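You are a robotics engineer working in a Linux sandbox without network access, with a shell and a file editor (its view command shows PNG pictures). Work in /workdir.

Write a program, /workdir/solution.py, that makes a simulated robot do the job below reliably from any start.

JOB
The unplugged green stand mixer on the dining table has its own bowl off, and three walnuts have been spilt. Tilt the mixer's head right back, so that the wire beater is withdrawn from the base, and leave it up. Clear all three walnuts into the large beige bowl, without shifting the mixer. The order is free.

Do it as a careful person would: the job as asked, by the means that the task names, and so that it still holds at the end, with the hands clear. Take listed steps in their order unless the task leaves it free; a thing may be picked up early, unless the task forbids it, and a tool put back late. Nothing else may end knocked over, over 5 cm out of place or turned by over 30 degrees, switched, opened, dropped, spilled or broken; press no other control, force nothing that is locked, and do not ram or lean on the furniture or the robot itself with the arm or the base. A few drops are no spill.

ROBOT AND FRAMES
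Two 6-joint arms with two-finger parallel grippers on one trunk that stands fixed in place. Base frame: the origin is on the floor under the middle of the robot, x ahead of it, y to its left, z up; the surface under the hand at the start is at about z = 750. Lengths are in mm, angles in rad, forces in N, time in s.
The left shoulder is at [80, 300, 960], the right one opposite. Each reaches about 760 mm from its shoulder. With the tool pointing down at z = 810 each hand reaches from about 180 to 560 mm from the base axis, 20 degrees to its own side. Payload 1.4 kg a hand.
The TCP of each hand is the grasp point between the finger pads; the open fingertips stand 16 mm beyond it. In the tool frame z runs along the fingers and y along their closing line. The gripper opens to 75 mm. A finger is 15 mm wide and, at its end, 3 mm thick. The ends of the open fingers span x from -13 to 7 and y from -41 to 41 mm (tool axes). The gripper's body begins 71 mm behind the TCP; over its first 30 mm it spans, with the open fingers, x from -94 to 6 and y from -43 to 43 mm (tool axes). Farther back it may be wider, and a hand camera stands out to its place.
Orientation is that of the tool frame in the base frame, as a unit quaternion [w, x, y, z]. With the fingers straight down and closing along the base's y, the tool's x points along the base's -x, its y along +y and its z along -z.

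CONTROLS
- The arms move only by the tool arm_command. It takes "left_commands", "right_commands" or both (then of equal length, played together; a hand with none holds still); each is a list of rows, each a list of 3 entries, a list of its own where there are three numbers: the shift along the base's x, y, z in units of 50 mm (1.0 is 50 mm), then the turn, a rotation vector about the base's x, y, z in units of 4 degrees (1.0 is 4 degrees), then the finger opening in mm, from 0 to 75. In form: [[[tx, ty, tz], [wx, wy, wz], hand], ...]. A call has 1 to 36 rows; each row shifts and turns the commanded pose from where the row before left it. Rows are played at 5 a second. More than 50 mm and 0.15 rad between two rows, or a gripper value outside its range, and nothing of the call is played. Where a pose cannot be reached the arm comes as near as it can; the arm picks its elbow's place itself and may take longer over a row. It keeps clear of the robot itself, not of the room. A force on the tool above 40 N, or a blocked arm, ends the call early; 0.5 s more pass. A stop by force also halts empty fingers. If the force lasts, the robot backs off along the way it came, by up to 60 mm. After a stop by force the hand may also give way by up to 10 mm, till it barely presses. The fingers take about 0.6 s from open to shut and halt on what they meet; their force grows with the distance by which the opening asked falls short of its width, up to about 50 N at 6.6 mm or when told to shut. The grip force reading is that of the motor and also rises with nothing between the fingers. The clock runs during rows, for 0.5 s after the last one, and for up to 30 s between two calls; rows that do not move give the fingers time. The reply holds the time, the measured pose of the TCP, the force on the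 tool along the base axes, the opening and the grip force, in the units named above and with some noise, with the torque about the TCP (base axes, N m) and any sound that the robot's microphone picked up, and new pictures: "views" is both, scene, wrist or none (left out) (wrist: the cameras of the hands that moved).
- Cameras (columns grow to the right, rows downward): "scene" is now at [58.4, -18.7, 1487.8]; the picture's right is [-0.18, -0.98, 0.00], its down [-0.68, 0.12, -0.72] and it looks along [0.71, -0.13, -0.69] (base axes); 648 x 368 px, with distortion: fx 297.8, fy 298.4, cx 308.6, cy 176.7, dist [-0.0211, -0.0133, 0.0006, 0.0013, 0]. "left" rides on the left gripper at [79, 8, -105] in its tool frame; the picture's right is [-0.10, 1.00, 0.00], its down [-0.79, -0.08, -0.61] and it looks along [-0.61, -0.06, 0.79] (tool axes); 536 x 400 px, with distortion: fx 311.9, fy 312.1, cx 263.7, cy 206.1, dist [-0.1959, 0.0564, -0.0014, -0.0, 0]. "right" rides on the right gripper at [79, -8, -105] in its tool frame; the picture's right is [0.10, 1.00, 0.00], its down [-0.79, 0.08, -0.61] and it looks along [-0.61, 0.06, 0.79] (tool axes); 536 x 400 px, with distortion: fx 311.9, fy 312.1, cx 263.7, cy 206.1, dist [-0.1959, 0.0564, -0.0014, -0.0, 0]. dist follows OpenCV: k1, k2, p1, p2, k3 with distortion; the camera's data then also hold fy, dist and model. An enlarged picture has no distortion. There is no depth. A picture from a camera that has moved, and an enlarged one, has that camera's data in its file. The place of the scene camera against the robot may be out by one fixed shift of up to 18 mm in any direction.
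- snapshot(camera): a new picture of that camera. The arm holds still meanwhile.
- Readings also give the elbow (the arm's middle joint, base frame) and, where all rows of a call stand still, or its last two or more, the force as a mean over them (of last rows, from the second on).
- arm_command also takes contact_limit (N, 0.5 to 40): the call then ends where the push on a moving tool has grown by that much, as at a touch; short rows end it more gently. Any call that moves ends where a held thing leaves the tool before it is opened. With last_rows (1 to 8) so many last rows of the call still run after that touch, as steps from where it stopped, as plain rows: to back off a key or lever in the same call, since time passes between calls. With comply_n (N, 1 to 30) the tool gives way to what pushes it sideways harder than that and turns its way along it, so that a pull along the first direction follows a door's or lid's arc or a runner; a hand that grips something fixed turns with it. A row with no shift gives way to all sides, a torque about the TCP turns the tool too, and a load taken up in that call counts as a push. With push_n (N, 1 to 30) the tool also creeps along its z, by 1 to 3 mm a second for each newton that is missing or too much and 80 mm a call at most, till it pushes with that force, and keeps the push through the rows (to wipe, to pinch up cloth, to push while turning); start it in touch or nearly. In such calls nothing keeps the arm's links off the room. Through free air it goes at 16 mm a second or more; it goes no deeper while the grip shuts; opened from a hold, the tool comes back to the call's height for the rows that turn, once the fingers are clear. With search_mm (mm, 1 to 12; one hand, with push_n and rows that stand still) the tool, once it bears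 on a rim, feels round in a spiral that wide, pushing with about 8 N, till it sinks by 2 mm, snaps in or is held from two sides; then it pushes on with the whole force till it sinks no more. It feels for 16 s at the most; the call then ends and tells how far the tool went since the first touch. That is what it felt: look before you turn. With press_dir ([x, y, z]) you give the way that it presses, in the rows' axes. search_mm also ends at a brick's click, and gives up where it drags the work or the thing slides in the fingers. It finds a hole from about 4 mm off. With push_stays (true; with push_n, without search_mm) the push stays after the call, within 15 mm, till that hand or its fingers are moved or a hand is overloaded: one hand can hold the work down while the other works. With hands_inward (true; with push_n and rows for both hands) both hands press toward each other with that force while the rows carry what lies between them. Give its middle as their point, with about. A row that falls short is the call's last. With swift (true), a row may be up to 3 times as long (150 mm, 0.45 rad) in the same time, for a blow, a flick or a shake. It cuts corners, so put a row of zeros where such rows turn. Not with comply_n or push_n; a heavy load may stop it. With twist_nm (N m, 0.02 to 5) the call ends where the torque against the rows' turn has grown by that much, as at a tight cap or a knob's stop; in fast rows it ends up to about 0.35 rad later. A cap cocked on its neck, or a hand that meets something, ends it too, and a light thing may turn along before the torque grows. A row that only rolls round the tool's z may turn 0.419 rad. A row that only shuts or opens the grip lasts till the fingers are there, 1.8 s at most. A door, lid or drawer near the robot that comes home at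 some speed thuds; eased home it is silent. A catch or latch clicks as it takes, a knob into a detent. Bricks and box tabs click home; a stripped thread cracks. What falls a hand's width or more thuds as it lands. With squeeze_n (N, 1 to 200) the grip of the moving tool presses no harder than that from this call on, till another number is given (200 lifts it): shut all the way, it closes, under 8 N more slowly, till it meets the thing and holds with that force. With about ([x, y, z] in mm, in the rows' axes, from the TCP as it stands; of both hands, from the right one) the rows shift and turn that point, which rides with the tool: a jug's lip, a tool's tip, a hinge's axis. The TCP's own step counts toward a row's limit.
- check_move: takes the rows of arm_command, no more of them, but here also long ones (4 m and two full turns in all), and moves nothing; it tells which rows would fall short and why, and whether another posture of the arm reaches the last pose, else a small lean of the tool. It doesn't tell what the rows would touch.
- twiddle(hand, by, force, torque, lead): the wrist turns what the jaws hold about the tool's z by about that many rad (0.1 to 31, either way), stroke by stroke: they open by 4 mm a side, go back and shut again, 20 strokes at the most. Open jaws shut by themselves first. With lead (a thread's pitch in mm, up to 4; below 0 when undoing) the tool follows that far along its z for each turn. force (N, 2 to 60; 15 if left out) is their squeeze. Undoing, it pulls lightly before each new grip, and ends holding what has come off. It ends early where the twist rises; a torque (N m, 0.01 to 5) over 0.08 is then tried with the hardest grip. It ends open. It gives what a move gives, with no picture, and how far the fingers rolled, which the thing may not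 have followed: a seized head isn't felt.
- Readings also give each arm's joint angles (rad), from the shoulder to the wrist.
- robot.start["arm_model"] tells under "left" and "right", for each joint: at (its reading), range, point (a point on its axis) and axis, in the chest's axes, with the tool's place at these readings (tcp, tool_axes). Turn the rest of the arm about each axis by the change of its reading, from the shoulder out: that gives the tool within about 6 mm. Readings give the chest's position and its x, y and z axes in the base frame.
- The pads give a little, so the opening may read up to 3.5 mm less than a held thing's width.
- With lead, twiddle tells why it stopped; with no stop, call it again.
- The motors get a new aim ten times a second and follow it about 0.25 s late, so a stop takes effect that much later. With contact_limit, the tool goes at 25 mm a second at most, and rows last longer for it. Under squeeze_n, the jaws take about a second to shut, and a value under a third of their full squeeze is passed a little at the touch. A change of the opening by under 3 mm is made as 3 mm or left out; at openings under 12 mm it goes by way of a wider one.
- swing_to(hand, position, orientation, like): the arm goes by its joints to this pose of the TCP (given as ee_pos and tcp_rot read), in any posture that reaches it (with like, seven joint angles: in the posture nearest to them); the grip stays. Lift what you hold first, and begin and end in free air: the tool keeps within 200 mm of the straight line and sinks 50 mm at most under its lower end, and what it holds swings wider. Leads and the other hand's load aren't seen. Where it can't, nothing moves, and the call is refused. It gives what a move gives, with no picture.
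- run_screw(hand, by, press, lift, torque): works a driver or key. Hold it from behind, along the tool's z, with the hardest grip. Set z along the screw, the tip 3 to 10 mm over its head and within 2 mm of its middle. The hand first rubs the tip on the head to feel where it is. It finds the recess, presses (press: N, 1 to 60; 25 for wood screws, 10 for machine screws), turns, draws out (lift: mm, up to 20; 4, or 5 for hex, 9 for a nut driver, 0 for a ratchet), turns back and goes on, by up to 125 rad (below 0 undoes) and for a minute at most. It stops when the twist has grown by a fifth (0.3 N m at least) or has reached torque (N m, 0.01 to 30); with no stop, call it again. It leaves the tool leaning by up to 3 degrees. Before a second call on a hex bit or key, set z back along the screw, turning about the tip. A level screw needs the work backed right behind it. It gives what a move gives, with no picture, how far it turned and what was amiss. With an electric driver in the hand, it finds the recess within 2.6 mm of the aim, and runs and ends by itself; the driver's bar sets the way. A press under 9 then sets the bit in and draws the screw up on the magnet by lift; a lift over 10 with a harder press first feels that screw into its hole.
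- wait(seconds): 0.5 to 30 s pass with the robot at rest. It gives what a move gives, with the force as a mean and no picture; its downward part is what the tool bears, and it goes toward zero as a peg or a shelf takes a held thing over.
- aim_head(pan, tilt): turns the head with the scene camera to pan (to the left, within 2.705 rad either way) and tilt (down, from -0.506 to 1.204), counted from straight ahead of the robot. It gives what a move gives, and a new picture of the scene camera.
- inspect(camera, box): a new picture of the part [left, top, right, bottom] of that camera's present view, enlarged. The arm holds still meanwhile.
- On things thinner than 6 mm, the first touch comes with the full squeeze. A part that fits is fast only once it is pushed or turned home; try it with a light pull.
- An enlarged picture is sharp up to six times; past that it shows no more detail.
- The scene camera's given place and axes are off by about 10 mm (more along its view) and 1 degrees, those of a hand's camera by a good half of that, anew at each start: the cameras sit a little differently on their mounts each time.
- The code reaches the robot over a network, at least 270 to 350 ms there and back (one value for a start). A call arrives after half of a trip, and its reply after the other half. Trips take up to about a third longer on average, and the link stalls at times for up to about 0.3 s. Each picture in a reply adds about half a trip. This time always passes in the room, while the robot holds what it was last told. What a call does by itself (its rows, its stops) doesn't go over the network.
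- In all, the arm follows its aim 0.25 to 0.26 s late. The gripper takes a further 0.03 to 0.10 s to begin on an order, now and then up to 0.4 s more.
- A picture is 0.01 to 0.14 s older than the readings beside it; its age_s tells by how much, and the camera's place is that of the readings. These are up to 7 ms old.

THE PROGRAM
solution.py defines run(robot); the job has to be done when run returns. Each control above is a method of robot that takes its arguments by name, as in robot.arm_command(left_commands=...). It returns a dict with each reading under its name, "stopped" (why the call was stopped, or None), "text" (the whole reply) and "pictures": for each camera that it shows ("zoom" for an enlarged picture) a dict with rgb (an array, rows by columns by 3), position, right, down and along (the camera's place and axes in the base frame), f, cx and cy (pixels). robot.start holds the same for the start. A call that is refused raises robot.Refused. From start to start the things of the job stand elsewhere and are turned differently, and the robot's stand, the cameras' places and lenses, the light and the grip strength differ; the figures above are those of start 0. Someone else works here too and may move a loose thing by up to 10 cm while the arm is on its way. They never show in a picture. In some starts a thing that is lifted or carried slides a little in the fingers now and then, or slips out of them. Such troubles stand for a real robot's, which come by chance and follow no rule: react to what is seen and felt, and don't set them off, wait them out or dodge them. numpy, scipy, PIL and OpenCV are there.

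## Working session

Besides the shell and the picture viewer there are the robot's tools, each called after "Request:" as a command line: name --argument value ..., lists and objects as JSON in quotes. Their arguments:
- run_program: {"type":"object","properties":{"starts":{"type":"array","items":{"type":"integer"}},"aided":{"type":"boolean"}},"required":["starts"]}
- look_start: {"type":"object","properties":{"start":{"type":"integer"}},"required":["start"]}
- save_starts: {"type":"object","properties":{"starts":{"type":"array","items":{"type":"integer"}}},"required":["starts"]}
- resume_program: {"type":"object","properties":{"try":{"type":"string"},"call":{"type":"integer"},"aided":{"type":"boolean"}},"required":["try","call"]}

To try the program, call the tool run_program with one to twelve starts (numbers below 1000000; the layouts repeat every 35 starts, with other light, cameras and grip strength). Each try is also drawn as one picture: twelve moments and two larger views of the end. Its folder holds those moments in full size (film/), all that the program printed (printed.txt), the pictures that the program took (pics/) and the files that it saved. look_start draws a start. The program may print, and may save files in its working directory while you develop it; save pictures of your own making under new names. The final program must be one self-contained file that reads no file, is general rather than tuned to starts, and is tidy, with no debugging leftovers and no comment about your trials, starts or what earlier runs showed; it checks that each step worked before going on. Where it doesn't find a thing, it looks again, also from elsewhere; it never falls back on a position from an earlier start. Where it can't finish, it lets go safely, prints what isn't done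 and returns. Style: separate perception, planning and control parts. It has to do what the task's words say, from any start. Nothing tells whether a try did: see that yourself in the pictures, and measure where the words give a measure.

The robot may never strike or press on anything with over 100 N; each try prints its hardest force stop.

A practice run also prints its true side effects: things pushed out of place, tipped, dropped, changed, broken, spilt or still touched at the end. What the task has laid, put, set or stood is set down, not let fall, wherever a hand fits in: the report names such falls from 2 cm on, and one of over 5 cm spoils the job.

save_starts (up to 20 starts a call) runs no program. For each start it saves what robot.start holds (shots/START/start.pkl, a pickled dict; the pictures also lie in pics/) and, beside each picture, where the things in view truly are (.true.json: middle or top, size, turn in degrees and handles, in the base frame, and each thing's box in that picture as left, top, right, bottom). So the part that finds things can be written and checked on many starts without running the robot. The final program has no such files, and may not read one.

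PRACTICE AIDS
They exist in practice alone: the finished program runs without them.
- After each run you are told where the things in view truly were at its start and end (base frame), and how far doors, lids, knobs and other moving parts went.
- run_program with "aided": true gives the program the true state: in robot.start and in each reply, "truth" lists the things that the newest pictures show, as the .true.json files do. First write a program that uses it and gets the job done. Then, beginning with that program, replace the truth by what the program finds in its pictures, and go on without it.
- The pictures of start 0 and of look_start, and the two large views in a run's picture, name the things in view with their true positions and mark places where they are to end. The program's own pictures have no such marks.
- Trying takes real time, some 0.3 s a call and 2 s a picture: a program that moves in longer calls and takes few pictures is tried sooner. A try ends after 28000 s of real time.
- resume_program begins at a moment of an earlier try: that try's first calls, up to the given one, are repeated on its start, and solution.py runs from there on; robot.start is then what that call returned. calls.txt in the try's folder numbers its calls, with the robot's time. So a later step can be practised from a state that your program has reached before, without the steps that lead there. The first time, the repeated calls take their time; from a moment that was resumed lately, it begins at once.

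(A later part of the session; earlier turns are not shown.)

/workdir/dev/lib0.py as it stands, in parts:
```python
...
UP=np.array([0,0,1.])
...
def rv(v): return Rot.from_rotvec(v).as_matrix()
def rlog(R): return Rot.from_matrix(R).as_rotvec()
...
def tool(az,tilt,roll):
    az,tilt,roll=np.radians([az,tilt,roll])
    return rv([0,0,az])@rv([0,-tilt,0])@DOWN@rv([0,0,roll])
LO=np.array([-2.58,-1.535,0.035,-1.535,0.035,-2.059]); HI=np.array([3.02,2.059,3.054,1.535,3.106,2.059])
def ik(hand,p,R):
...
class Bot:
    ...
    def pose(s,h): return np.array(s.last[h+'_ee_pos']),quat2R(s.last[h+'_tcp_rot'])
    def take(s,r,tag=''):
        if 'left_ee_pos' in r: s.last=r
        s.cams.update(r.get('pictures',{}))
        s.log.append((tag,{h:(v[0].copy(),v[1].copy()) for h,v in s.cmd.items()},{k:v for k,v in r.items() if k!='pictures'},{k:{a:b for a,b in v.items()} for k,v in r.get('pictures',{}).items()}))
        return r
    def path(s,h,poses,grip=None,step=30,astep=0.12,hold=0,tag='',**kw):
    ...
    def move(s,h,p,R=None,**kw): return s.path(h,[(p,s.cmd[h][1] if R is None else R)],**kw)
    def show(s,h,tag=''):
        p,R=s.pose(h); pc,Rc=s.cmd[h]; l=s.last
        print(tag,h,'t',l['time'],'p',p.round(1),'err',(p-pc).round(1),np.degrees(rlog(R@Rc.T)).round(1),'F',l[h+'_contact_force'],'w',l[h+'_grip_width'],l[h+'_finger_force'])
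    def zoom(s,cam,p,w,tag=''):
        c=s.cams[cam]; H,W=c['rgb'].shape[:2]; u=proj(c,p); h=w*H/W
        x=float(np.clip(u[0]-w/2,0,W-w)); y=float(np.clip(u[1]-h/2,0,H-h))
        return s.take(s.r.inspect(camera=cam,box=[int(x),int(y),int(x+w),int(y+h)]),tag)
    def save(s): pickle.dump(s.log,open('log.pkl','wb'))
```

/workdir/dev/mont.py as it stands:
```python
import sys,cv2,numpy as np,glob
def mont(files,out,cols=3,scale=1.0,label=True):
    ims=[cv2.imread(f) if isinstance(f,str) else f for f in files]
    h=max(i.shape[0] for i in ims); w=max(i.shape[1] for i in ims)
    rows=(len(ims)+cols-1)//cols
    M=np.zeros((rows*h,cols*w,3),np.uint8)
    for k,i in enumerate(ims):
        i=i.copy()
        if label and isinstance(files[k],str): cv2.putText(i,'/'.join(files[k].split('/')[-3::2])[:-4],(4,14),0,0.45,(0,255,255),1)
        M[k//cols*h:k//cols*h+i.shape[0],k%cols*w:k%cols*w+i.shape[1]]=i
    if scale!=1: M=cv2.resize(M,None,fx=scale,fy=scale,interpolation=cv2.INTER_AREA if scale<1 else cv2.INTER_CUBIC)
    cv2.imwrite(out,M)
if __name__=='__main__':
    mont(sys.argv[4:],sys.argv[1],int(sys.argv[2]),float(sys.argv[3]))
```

View /tmp/m.png

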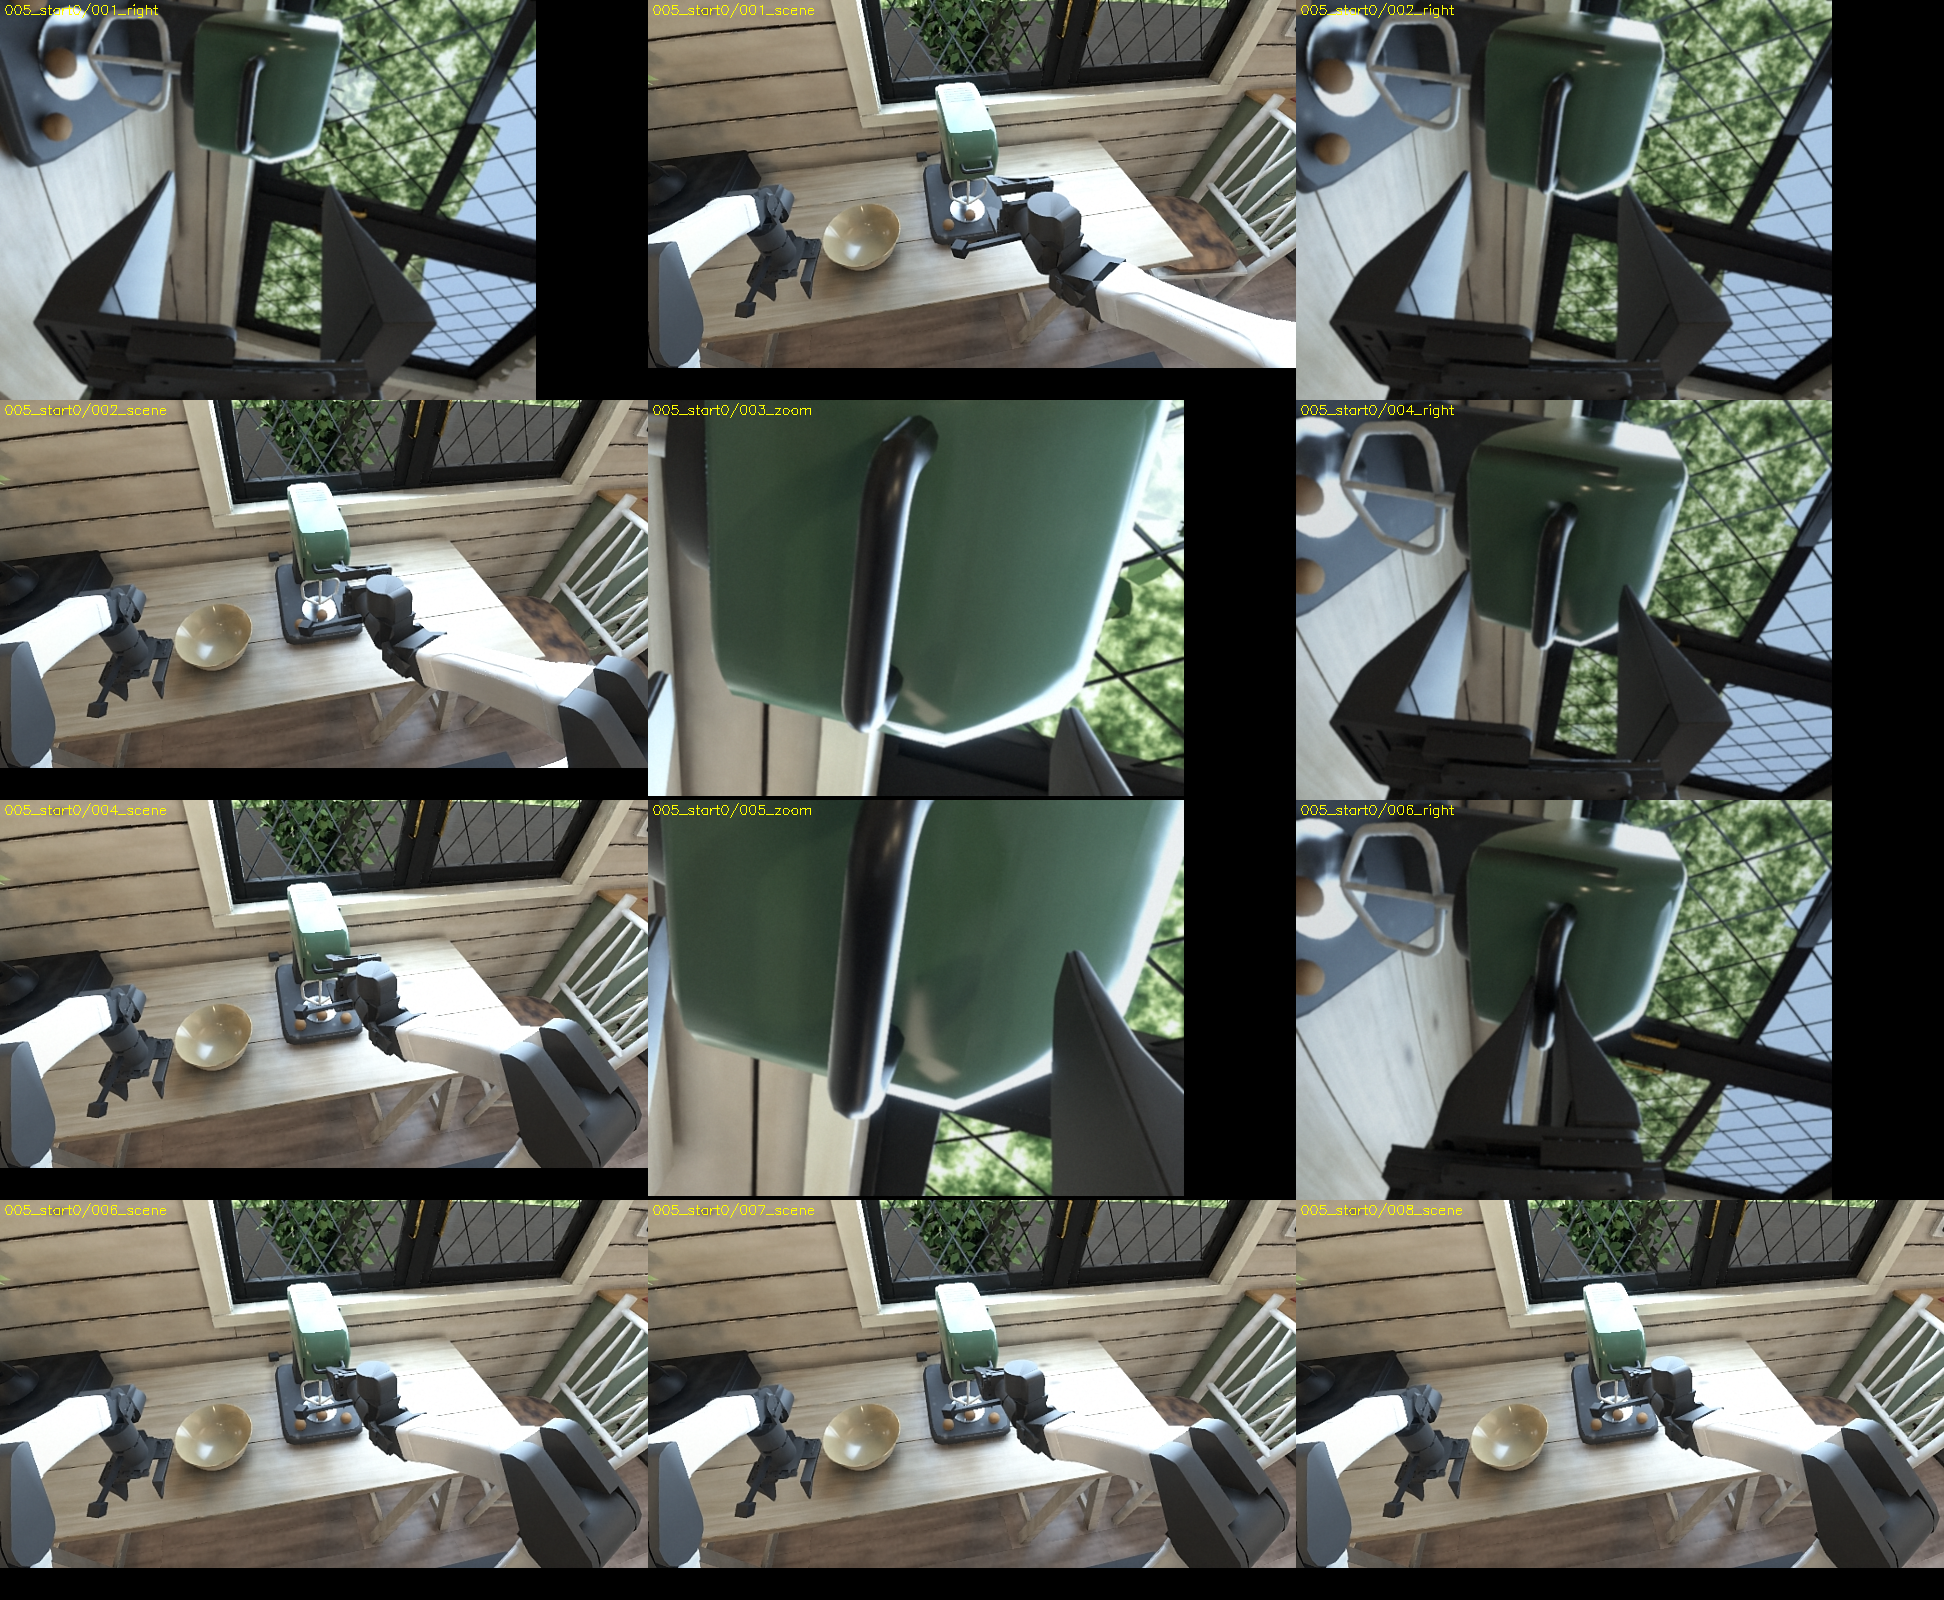

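```bash
cd /workdir; cat >> dev/lib0.py <<'E'
def fk(hand,q):
    s=1 if hand=='left' else -1
    phi=-s*q[0]; er=np.array([np.cos(phi),np.sin(phi),0]); n=np.cross(UP,er)
    dv=lambda a: np.sin(a)*er+np.cos(a)*UP
    A=np.array([60,300*s,960.]); S=A+20*er; E=S+264*dv(q[1]); P=E+252.2*dv(q[1]+q[2]-0.2402)
    d=dv(q[1]+q[2]+q[3]); W=P+73.9*d; de=s*(q[4]-np.pi/2); z=np.cos(de)*d+np.sin(de)*n
    x0=np.cross(n,d); y0=np.cross(z,x0); ro=-s*q[5]; x=np.cos(ro)*x0+np.sin(ro)*y0
    p=W+166.5*z+44*x; R=np.stack([x,np.cross(z,x),z],1)
    ax=[-s*UP,n,n,n,-s*x0,-s*z]; pts=[A,S,E,P,W,W]
    J=np.array([np.r_[np.cross(a,(p-o)/1000),a] for a,o in zip(ax,pts)]).T
    return p,R,J
def joints(r,h): return np.array(r[h+'_joint angles'])[[0,1,3,4,5,6]]
E
cat > /tmp/a.py <<'E'
import sys; sys.path.insert(0,'dev')
from lib0 import *
np.set_printoptions(suppress=True,linewidth=200)
log=pickle.load(open('runs/005_start0/log.pkl','rb')); h='right'
for tag,cmd,r,pics in log[:14]:
    if 'right_ee_pos' not in r: continue
    q=joints(r,h); qc=ik(h,*cmd[h])[0]; p,R,J=fk(h,q)
    F=r.get('right_mean force',r['right_contact_force']); tau=-J.T@np.r_[F,r['right_torque']]
    print((p-r['right_ee_pos']).round(1),'dq',(qc-q).round(3),'tau',tau.round(2),'k',(tau/(qc-q)).round(0))
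q=np.array([.3,.4,1.5,.3,1.2,.5])
for h in('left','right'):
    p,R,J=fk(h,q); print(ik(h,p,R)[0], np.abs(np.array([np.r_[(fk(h,q+1e-5*e)[0]-p)/1000,rlog(fk(h,q+1e-5*e)[1]@R.T)]/1e-5 for e in np.eye(6)]).T-J).max())
E
python3 /tmp/a.py
```

```text
[ 0.2 -0.1 -0.4] dq [-0.001  0.008  0.001 -0.005 -0.001  0.005] tau [ 0.35  0.95  1.09  0.5  -0.14 -0.04] k [-354.  125. 1350.  -98.  135.   -7.]
[-0.1 -0.5 -0.3] dq [ 0.     0.01  -0.011 -0.009 -0.006 -0.003] tau [-0.34  0.06 -1.16 -0.49  0.06  0.03] k [-1568.     6.   102.    56.   -12.   -10.]
[-0.1  0.2 -0.3] dq [-0.006  0.007 -0.007 -0.011 -0.01  -0.005] tau [-0.3   0.26 -1.01 -0.39  0.07  0.06] k [ 51.  38. 152.  34.  -7. -12.]
[-0.1 -0.2 -0.6] dq [-0.004  0.007 -0.007 -0.011 -0.005 -0.005] tau [-0.2   0.36 -0.54 -0.12  0.05 -0.1 ] k [ 50.  52.  80.  11. -11.  19.]
[0.2 0.  0.5] dq [-0.006 -0.004 -0.028 -0.032 -0.002 -0.019] tau [-0.46 -0.59 -2.6  -0.99  0.15 -0.14] k [ 82. 155.  94.  31. -64.   7.]
[-0.1  0.3 -0.3] dq [-0.007 -0.002 -0.04  -0.096  0.001 -0.029] tau [-0.63 -0.39 -4.53 -1.84  0.15 -0.15] k [ 84. 173. 112.  19. 105.   5.]
[ 0.6 -0.5  0.1] dq [-0.009  0.005 -0.059 -0.153  0.003 -0.025] tau [-0.61  0.03 -5.34 -2.32  0.13 -0.11] k [70.  5. 90. 15. 39.  4.]
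[ 0.1 -0.4  0.7] dq [-0.008 -0.002 -0.043 -0.09   0.005  0.003] tau [-0.62 -0.93 -3.7  -1.64  0.13  0.11] k [ 80. 614.  85.  18.  25.  33.]
[-0.3  0.3 -0.4] dq [-0.008 -0.014 -0.035 -0.153  0.009 -0.002] tau [-0.58 -0.61 -2.71 -1.28  0.19 -0.11] k [76. 45. 77.  8. 21. 63.]
[-0.1  0.2  0.1] dq [-0.012  0.001 -0.075 -0.184  0.007 -0.015] tau [-0.79  0.37 -5.11 -2.25  0.2  -0.15] k [ 66. 311.  68.  12.  27.  10.]
[-0.2  0.5  0.2] dq [-0.014  0.016 -0.091 -0.263  0.015 -0.023] tau [-0.96  1.39 -6.39 -3.06  0.22 -0.21] k [67. 90. 70. 12. 15.  9.]
[ 0.  -0.5  0. ] dq [-0.022  0.047 -0.142 -0.336  0.012 -0.072] tau [-0.45  0.72  1.23  0.61  0.1  -0.55] k [20. 15. -9. -2.  8.  8.]
[0.3 0.4 1.5 0.3 1.2 0.5] 2.4376295037764617e-06
[0.3 0.4 1.5 0.3 1.2 0.5] 2.4376295037764617e-06
```

```bash
cd /workdir; cat > dev/e2.py <<'E'
K=np.array([80,80,80,10,10,10.])
def run(robot):
    b=Bot(robot); h='right'
    T={t['name']:t for t in robot.start['truth']}
    m=T['stand mixer']; M=rv([0,0,np.radians(m['yaw']+90)]); C=np.array(m['centre'])*[1,1,0]
    piv=np.array([135,0,982.])
    pt=lambda loc,a: M@(piv+rv([0,np.radians(a),0])@(np.array(loc)-piv))+C
    ori=lambda beta,pitch,side: M@rv([0,np.radians(pitch),0])@rv([0,0,np.radians(beta)])@tool(0,90,90*side)
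    def ang():
        return [(t['name'][-6:],t.get('now',t['centre'])) for t in b.last['truth'] if t['name'] in('stand mixer head','stand mixer')]
    H=[-166,0,1038]; R=ori(0,0,1)
    b.path(h,[([380,-300,950],tool(0,40,30)),(pt(H,0)-R[:,2]*60,R)],hold=2); b.show(h,'far')
    b.move(h,pt(H,0),R,hold=2,step=15); b.show(h,'at')
    b.move(h,pt(H,0),R,hold=4,grip=0,squeeze_n=30,views='both'); b.show(h,'shut')
    def angle():
        d=M.T@(b.pose(h)[0]-C)-piv; return np.degrees(np.arctan2(d[2],-d[0]))-10.54, np.hypot(d[0],d[2])-306.2
    a0=angle()[0]; F=0; stuck=0
    for it in range(45):
        a=angle()[0]-a0; at=a+1.5
        t=pt(H,at+.01)-pt(H,at); t/=np.linalg.norm(t)
        q=ik(h,pt(H,at),ori(0,-min(at,50)*0.3,1))[0]; J=fk(h,q)[2]
        p,R,_=fk(h,q+J[:3].T@(F*t)/K)
        r=b.move(h,p,R,hold=3,step=10,views='scene' if it%6==5 else 'none')
        if r['stopped']: break
        f=np.array(r['right_mean force']); n=np.cross(t,M[:,1]); a2=angle()[0]-a0
        print(it,'F %.1f a %.1f r %.1f'%(F,a2,angle()[1]),'ft %.1f fr %.1f'%(f@t,f@n),r['right_grip_width'],ang(),[l for l in r['text'].split('\n') if 'sound' in l or 'reach' in l])
        if a2>48: stuck+=1
        if stuck>3: break
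        if a2-a<1.5: F=min(F+2,28)
        elif a2-a>3: F=max(F-2,0)
    b.take(robot.snapshot(camera=h))
    q=joints(b.last,h); p,R,_=fk(h,q); b.move(h,p,R,hold=3,step=10,views='both'); b.show(h,'relax'); print(ang())
    r=b.move(h,*b.cmd[h],grip=40,hold=6,views='both'); b.show(h,'open'); print(ang())
    p,R=b.cmd[h]; b.move(h,p-R[:,2]*80,views='both'); print(ang())
    b.move(h,[380,-400,1100],tool(0,60,30),views='both'); print(ang())
    b.zoom('scene',pt([0,0,1000],25),400)
    b.save()
E
cat dev/lib0.py dev/e2.py > solution.py
```

```text
(no output)
```

Request:
run_program --starts '[0]' --aided true

```text
start 0: the program ran to its end; ended at 80 s after 40 calls; force stops 0; side effects: none; picture: runs/006_start0/film.png
truly, at the start (base frame, mm): stand mixer head middle [731.0, -150.0, 1036.0], turned to -0.0 degrees (shut 0.0, open 50.0); walnut middle [590.0, -220.0, 800.0], turned 0.0 degrees; batter bowl middle [575.0, 162.0, 796.0], turned 28.0 degrees; walnut middle [590.0, -80.0, 800.0], turned 0.0 degrees; walnut middle [610.0, -150.0, 806.0], turned 0.0 degrees; stand mixer beater middle [650.0, -150.0, 881.0], turned to 0.0 degrees (shut 0.0, open 180.0); stand mixer middle [720.0, -150.0, 862.0], turned -90.0 degrees
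truly, at the end (base frame, mm): stand mixer head middle [813.0, -150.0, 1111.0], turned to 48.4 degrees (shut 0.0, open 50.0); walnut middle [590.0, -220.0, 800.0], turned 0.0 degrees; batter bowl middle [575.0, 162.0, 796.0], turned 28.0 degrees; walnut middle [590.0, -80.0, 800.0], turned 0.0 degrees; walnut middle [610.0, -150.0, 806.0], turned 0.0 degrees; stand mixer beater middle [644.0, -150.0, 1069.0], turned to 0.0 degrees (shut 0.0, open 180.0)
truly, parts that move: stand mixer head turns from 0 (shut) to 50 (open) degrees: -0 at the start, -0 to 50 on the way, 48.4 at the end; stand mixer beater turns from 0 (shut) to 180 (open) degrees: 0 at the start, 0 to 0 on the way, 0 at the end
mixer', [720.0, -150.0, 862.0])] []
11 F 8.0 a 20.4 r 0.4 ft -10.8 fr 2.1 10.9 [('r head', 20.2), (' mixer', [720.0, -150.0, 862.0])] []
12 F 8.0 a 22.1 r 0.3 ft -11.1 fr 3.2 10.9 [('r head', 21.9), (' mixer', [720.0, -150.0, 862.0])] []
13 F 8.0 a 23.8 r -0.2 ft -12.7 fr 3.9 10.9 [('r head', 23.6), (' mixer', [720.0, -150.0, 862.0])] []
14 F 8.0 a 25.3 r -0.6 ft -11.9 fr 3.3 10.9 [('r head', 25.1), (' mixer', [720.0, -150.0, 862.0])] []
15 F 10.0 a 26.9 r -0.3 ft -12.3 fr 0.5 10.9 [('r head', 26.6), (' mixer', [720.0, -150.0, 862.0])] []
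16 F 10.0 a 28.7 r -0.5 ft -12.8 fr 1.8 10.9 [('r head', 28.4), (' mixer', [720.0, -150.0, 862.0])] []
17 F 10.0 a 30.5 r -1.1 ft -13.4 fr 2.2 10.9 [('r head', 30.2), (' mixer', [720.0, -150.0, 862.0])] []
18 F 10.0 a 32.3 r -1.4 ft -12.6 fr 1.1 10.9 [('r head', 32.0), (' mixer', [720.0, -150.0, 862.0])] []
19 F 10.0 a 33.9 r -1.8 ft -12.5 fr 1.5 10.9 [('r head', 33.6), (' mixer', [720.0, -150.0, 862.0])] []
20 F 10.0 a 35.8 r -1.8 ft -13.5 fr 0.6 10.9 [('r head', 35.5), (' mixer', [720.0, -150.0, 862.0])] []
21 F 10.0 a 37.4 r -2.4 ft -14.0 fr 0.8 10.9 [('r head', 37.1), (' mixer', [720.0, -150.0, 862.0])] []
22 F 10.0 a 39.0 r -2.7 ft -13.7 fr 0.9 10.9 [('r head', 38.6), (' mixer', [720.0, -150.0, 862.0])] []
23 F 10.0 a 40.6 r -3.0 ft -14.7 fr 0.8 10.9 [('r head', 40.2), (' mixer', [720.0, -150.0, 862.0])] []
24 F 10.0 a 42.3 r -3.6 ft -14.1 fr 0.4 10.9 [('r head', 41.9), (' mixer', [720.0, -150.0, 862.0])] []
25 F 10.0 a 44.2 r -3.8 ft -13.9 fr 0.4 10.9 [('r head', 43.8), (' mixer', [720.0, -150.0, 862.0])] []
26 F 10.0 a 46.2 r -4.1 ft -12.5 fr 0.1 10.9 [('r head', 45.7), (' mixer', [720.0, -150.0, 862.0])] []
27 F 10.0 a 48.2 r -4.1 ft -10.5 fr -0.6 10.9 [('r head', 47.8), (' mixer', [720.0, -150.0, 862.0])] []
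28 F 10.0 a 50.0 r -4.5 ft -11.8 fr -0.5 10.9 [('r head', 49.5), (' mixer', [720.0, -150.0, 862.0])] []
29 F 10.0 a 51.2 r -5.9 ft -23.7 fr 1.1 10.9 [('r head', 50.0), (' mixer', [721.0, -150.0, 863.0])] []
30 F 12.0 a 52.4 r -7.1 ft -23.8 fr 0.9 10.9 [('r head', 50.0), (' mixer', [722.0, -150.0, 865.0])] []
relax right t 70.3 p [ 713.2 -151.7 1244.9] err [-2.1  1.8 -1.4] [0.4 0.6 0.6] F [-5.7, -1.4, -2.4] w 10.9 29.5
[('r head', 50.0), (' mixer', [722.0, -150.0, 864.0])]
open right t 73.7 p [ 711.7 -151.7 1248.5] err [-3.6  1.8  2.2] [ 0.9 -0.3  0.7] F [-1.3, 0.7, -0.2] w 39.8 0.1
[('r head', 48.4), (' mixer', [720.0, -150.0, 862.0])]
[('r head', 48.4), (' mixer', [720.0, -150.0, 862.0])]
[('r head', 48.4)]
```

```bash
cd /workdir; cat $(ls -d runs/*_start0 | tail -1)/printed.txt | cut -c1-220
```

```text
far right t 5.1 p [ 491.1 -151.1 1035.2] err [-2.9 -1.1 -2.8] [-0.6  0.7  0.1] F [-3.5, -2.5, 0.9] w 74.9 0.1
at right t 7.1 p [ 551.5 -150.7 1040.8] err [-2.5 -0.7  2.8] [-0.2 -0.4 -0.2] F [-3.1, 0.2, 0.6] w 74.9 0.1
shut right t 11.5 p [ 552.8 -150.4 1033.5] err [-1.2 -0.4 -4.5] [ 0.5  1.1 -0.2] F [-3.8, -0.2, 0.0] w 10.9 25.9
0 F 0.0 a 0.0 r 0.3 ft -3.3 fr 3.5 10.9 [('r head', 0.0), (' mixer', [720.0, -150.0, 862.0])] []
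1 F 2.0 a 0.2 r 0.4 ft -5.3 fr 3.0 10.9 [('r head', 0.0), (' mixer', [720.0, -150.0, 862.0])] []
2 F 4.0 a 0.3 r 0.3 ft -8.0 fr 5.6 10.9 [('r head', 0.0), (' mixer', [720.0, -150.0, 862.0])] []
3 F 6.0 a 0.5 r 0.6 ft -10.3 fr 4.4 10.9 [('r head', 0.1), (' mixer', [720.0, -150.0, 862.0])] []
4 F 8.0 a 0.9 r 0.7 ft -11.9 fr 3.8 10.9 [('r head', 0.2), (' mixer', [720.0, -150.0, 862.0])] []
5 F 10.0 a 1.3 r 0.9 ft -14.3 fr 3.3 10.9 [('r head', 0.5), (' mixer', [720.0, -150.0, 862.0])] []
6 F 12.0 a 2.6 r 1.0 ft -15.0 fr 1.9 10.9 [('r head', 1.7), (' mixer', [720.0, -150.0, 862.0])] []
7 F 14.0 a 8.8 r 2.2 ft -11.5 fr -9.0 10.9 [('r head', 8.1), (' mixer', [720.0, -150.0, 862.0])] []
8 F 12.0 a 13.2 r 2.0 ft -11.8 fr -5.1 10.9 [('r head', 12.7), (' mixer', [720.0, -150.0, 862.0])] []
9 F 10.0 a 16.4 r 1.4 ft -10.7 fr -2.1 10.9 [('r head', 16.1), (' mixer', [720.0, -150.0, 862.0])] []
10 F 8.0 a 18.6 r 0.9 ft -10.6 fr 0.7 10.9 [('r head', 18.4), (' mixer', [720.0, -150.0, 862.0])] []
11 F 8.0 a 20.4 r 0.4 ft -10.8 fr 2.1 10.9 [('r head', 20.2), (' mixer', [720.0, -150.0, 862.0])] []
12 F 8.0 a 22.1 r 0.3 ft -11.1 fr 3.2 10.9 [('r head', 21.9), (' mixer', [720.0, -150.0, 862.0])] []
13 F 8.0 a 23.8 r -0.2 ft -12.7 fr 3.9 10.9 [('r head', 23.6), (' mixer', [720.0, -150.0, 862.0])] []
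14 F 8.0 a 25.3 r -0.6 ft -11.9 fr 3.3 10.9 [('r head', 25.1), (' mixer', [720.0, -150.0, 862.0])] []
15 F 10.0 a 26.9 r -0.3 ft -12.3 fr 0.5 10.9 [('r head', 26.6), (' mixer', [720.0, -150.0, 862.0])] []
16 F 10.0 a 28.7 r -0.5 ft -12.8 fr 1.8 10.9 [('r head', 28.4), (' mixer', [720.0, -150.0, 862.0])] []
17 F 10.0 a 30.5 r -1.1 ft -13.4 fr 2.2 10.9 [('r head', 30.2), (' mixer', [720.0, -150.0, 862.0])] []
18 F 10.0 a 32.3 r -1.4 ft -12.6 fr 1.1 10.9 [('r head', 32.0), (' mixer', [720.0, -150.0, 862.0])] []
19 F 10.0 a 33.9 r -1.8 ft -12.5 fr 1.5 10.9 [('r head', 33.6), (' mixer', [720.0, -150.0, 862.0])] []
20 F 10.0 a 35.8 r -1.8 ft -13.5 fr 0.6 10.9 [('r head', 35.5), (' mixer', [720.0, -150.0, 862.0])] []
21 F 10.0 a 37.4 r -2.4 ft -14.0 fr 0.8 10.9 [('r head', 37.1), (' mixer', [720.0, -150.0, 862.0])] []
22 F 10.0 a 39.0 r -2.7 ft -13.7 fr 0.9 10.9 [('r head', 38.6), (' mixer', [720.0, -150.0, 862.0])] []
23 F 10.0 a 40.6 r -3.0 ft -14.7 fr 0.8 10.9 [('r head', 40.2), (' mixer', [720.0, -150.0, 862.0])] []
24 F 10.0 a 42.3 r -3.6 ft -14.1 fr 0.4 10.9 [('r head', 41.9), (' mixer', [720.0, -150.0, 862.0])] []
25 F 10.0 a 44.2 r -3.8 ft -13.9 fr 0.4 10.9 [('r head', 43.8), (' mixer', [720.0, -150.0, 862.0])] []
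26 F 10.0 a 46.2 r -4.1 ft -12.5 fr 0.1 10.9 [('r head', 45.7), (' mixer', [720.0, -150.0, 862.0])] []
27 F 10.0 a 48.2 r -4.1 ft -10.5 fr -0.6 10.9 [('r head', 47.8), (' mixer', [720.0, -150.0, 862.0])] []
28 F 10.0 a 50.0 r -4.5 ft -11.8 fr -0.5 10.9 [('r head', 49.5), (' mixer', [720.0, -150.0, 862.0])] []
29 F 10.0 a 51.2 r -5.9 ft -23.7 fr 1.1 10.9 [('r head', 50.0), (' mixer', [721.0, -150.0, 863.0])] []
30 F 12.0 a 52.4 r -7.1 ft -23.8 fr 0.9 10.9 [('r head', 50.0), (' mixer', [722.0, -150.0, 865.0])] []
relax right t 70.3 p [ 713.2 -151.7 1244.9] err [-2.1  1.8 -1.4] [0.4 0.6 0.6] F [-5.7, -1.4, -2.4] w 10.9 29.5
[('r head', 50.0), (' mixer', [722.0, -150.0, 864.0])]
open right t 73.7 p [ 711.7 -151.7 1248.5] err [-3.6  1.8  2.2] [ 0.9 -0.3  0.7] F [-1.3, 0.7, -0.2] w 39.8 0.1
[('r head', 48.4), (' mixer', [720.0, -150.0, 862.0])]
[('r head', 48.4), (' mixer', [720.0, -150.0, 862.0])]
[('r head', 48.4)]
```

```bash
cd /workdir
cat > dev/e3.py <<'E'
def look_pose(h,eye,target):
    best=None
    A=np.array([-0.61,-0.06 if h=='left' else 0.06,0.79]); A/=np.linalg.norm(A); c=np.array([79,8 if h=='left' else -8,-105.])
    d=np.array(target,float)-eye; d/=np.linalg.norm(d); w=np.cross(A,d); R0=rv(w/np.linalg.norm(w)*np.arccos(A@d))
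    for a in np.radians(np.arange(0,360,10)):
        R=rv(d*a)@R0; p=eye-R@c; q,sl=ik(h,p,R); m=min(np.minimum(q-LO,HI-q).min()*100,sl,p[2]-880)
        if best is None or m>best[0]: best=(m,p,R)
    return best
def run(robot):
    b=Bot(robot)
    T={t['name']:t for t in robot.start['truth']}
    m=T['stand mixer']; M=rv([0,0,np.radians(m['yaw']+90)]); C=np.array(m['centre'])*[1,1,0]
    pt=lambda loc: M@np.array(loc,float)+C
    b.move('left',[320,430,920],tool(25,0,0)); b.move('right',[320,-430,920],tool(-25,0,0))
    d=pt([-60,60,880])-[55,0,1485]
    b.take(robot.aim_head(pan=float(np.arctan2(d[1],d[0])),tilt=float(np.arctan2(-d[2],np.hypot(d[0],d[1])))),'aim')
    b.zoom('scene',pt([0,0,930]),360,'all')
    b.zoom('scene',pt([-30,0,790]),200,'base')
    b.zoom('scene',pt([-10,0,1050]),220,'head')
    b.zoom('scene',T['batter bowl']['centre'],200,'bowl')
    b.save()
E
cat dev/lib0.py dev/e3.py > solution.py
```

```text
(no output)
```

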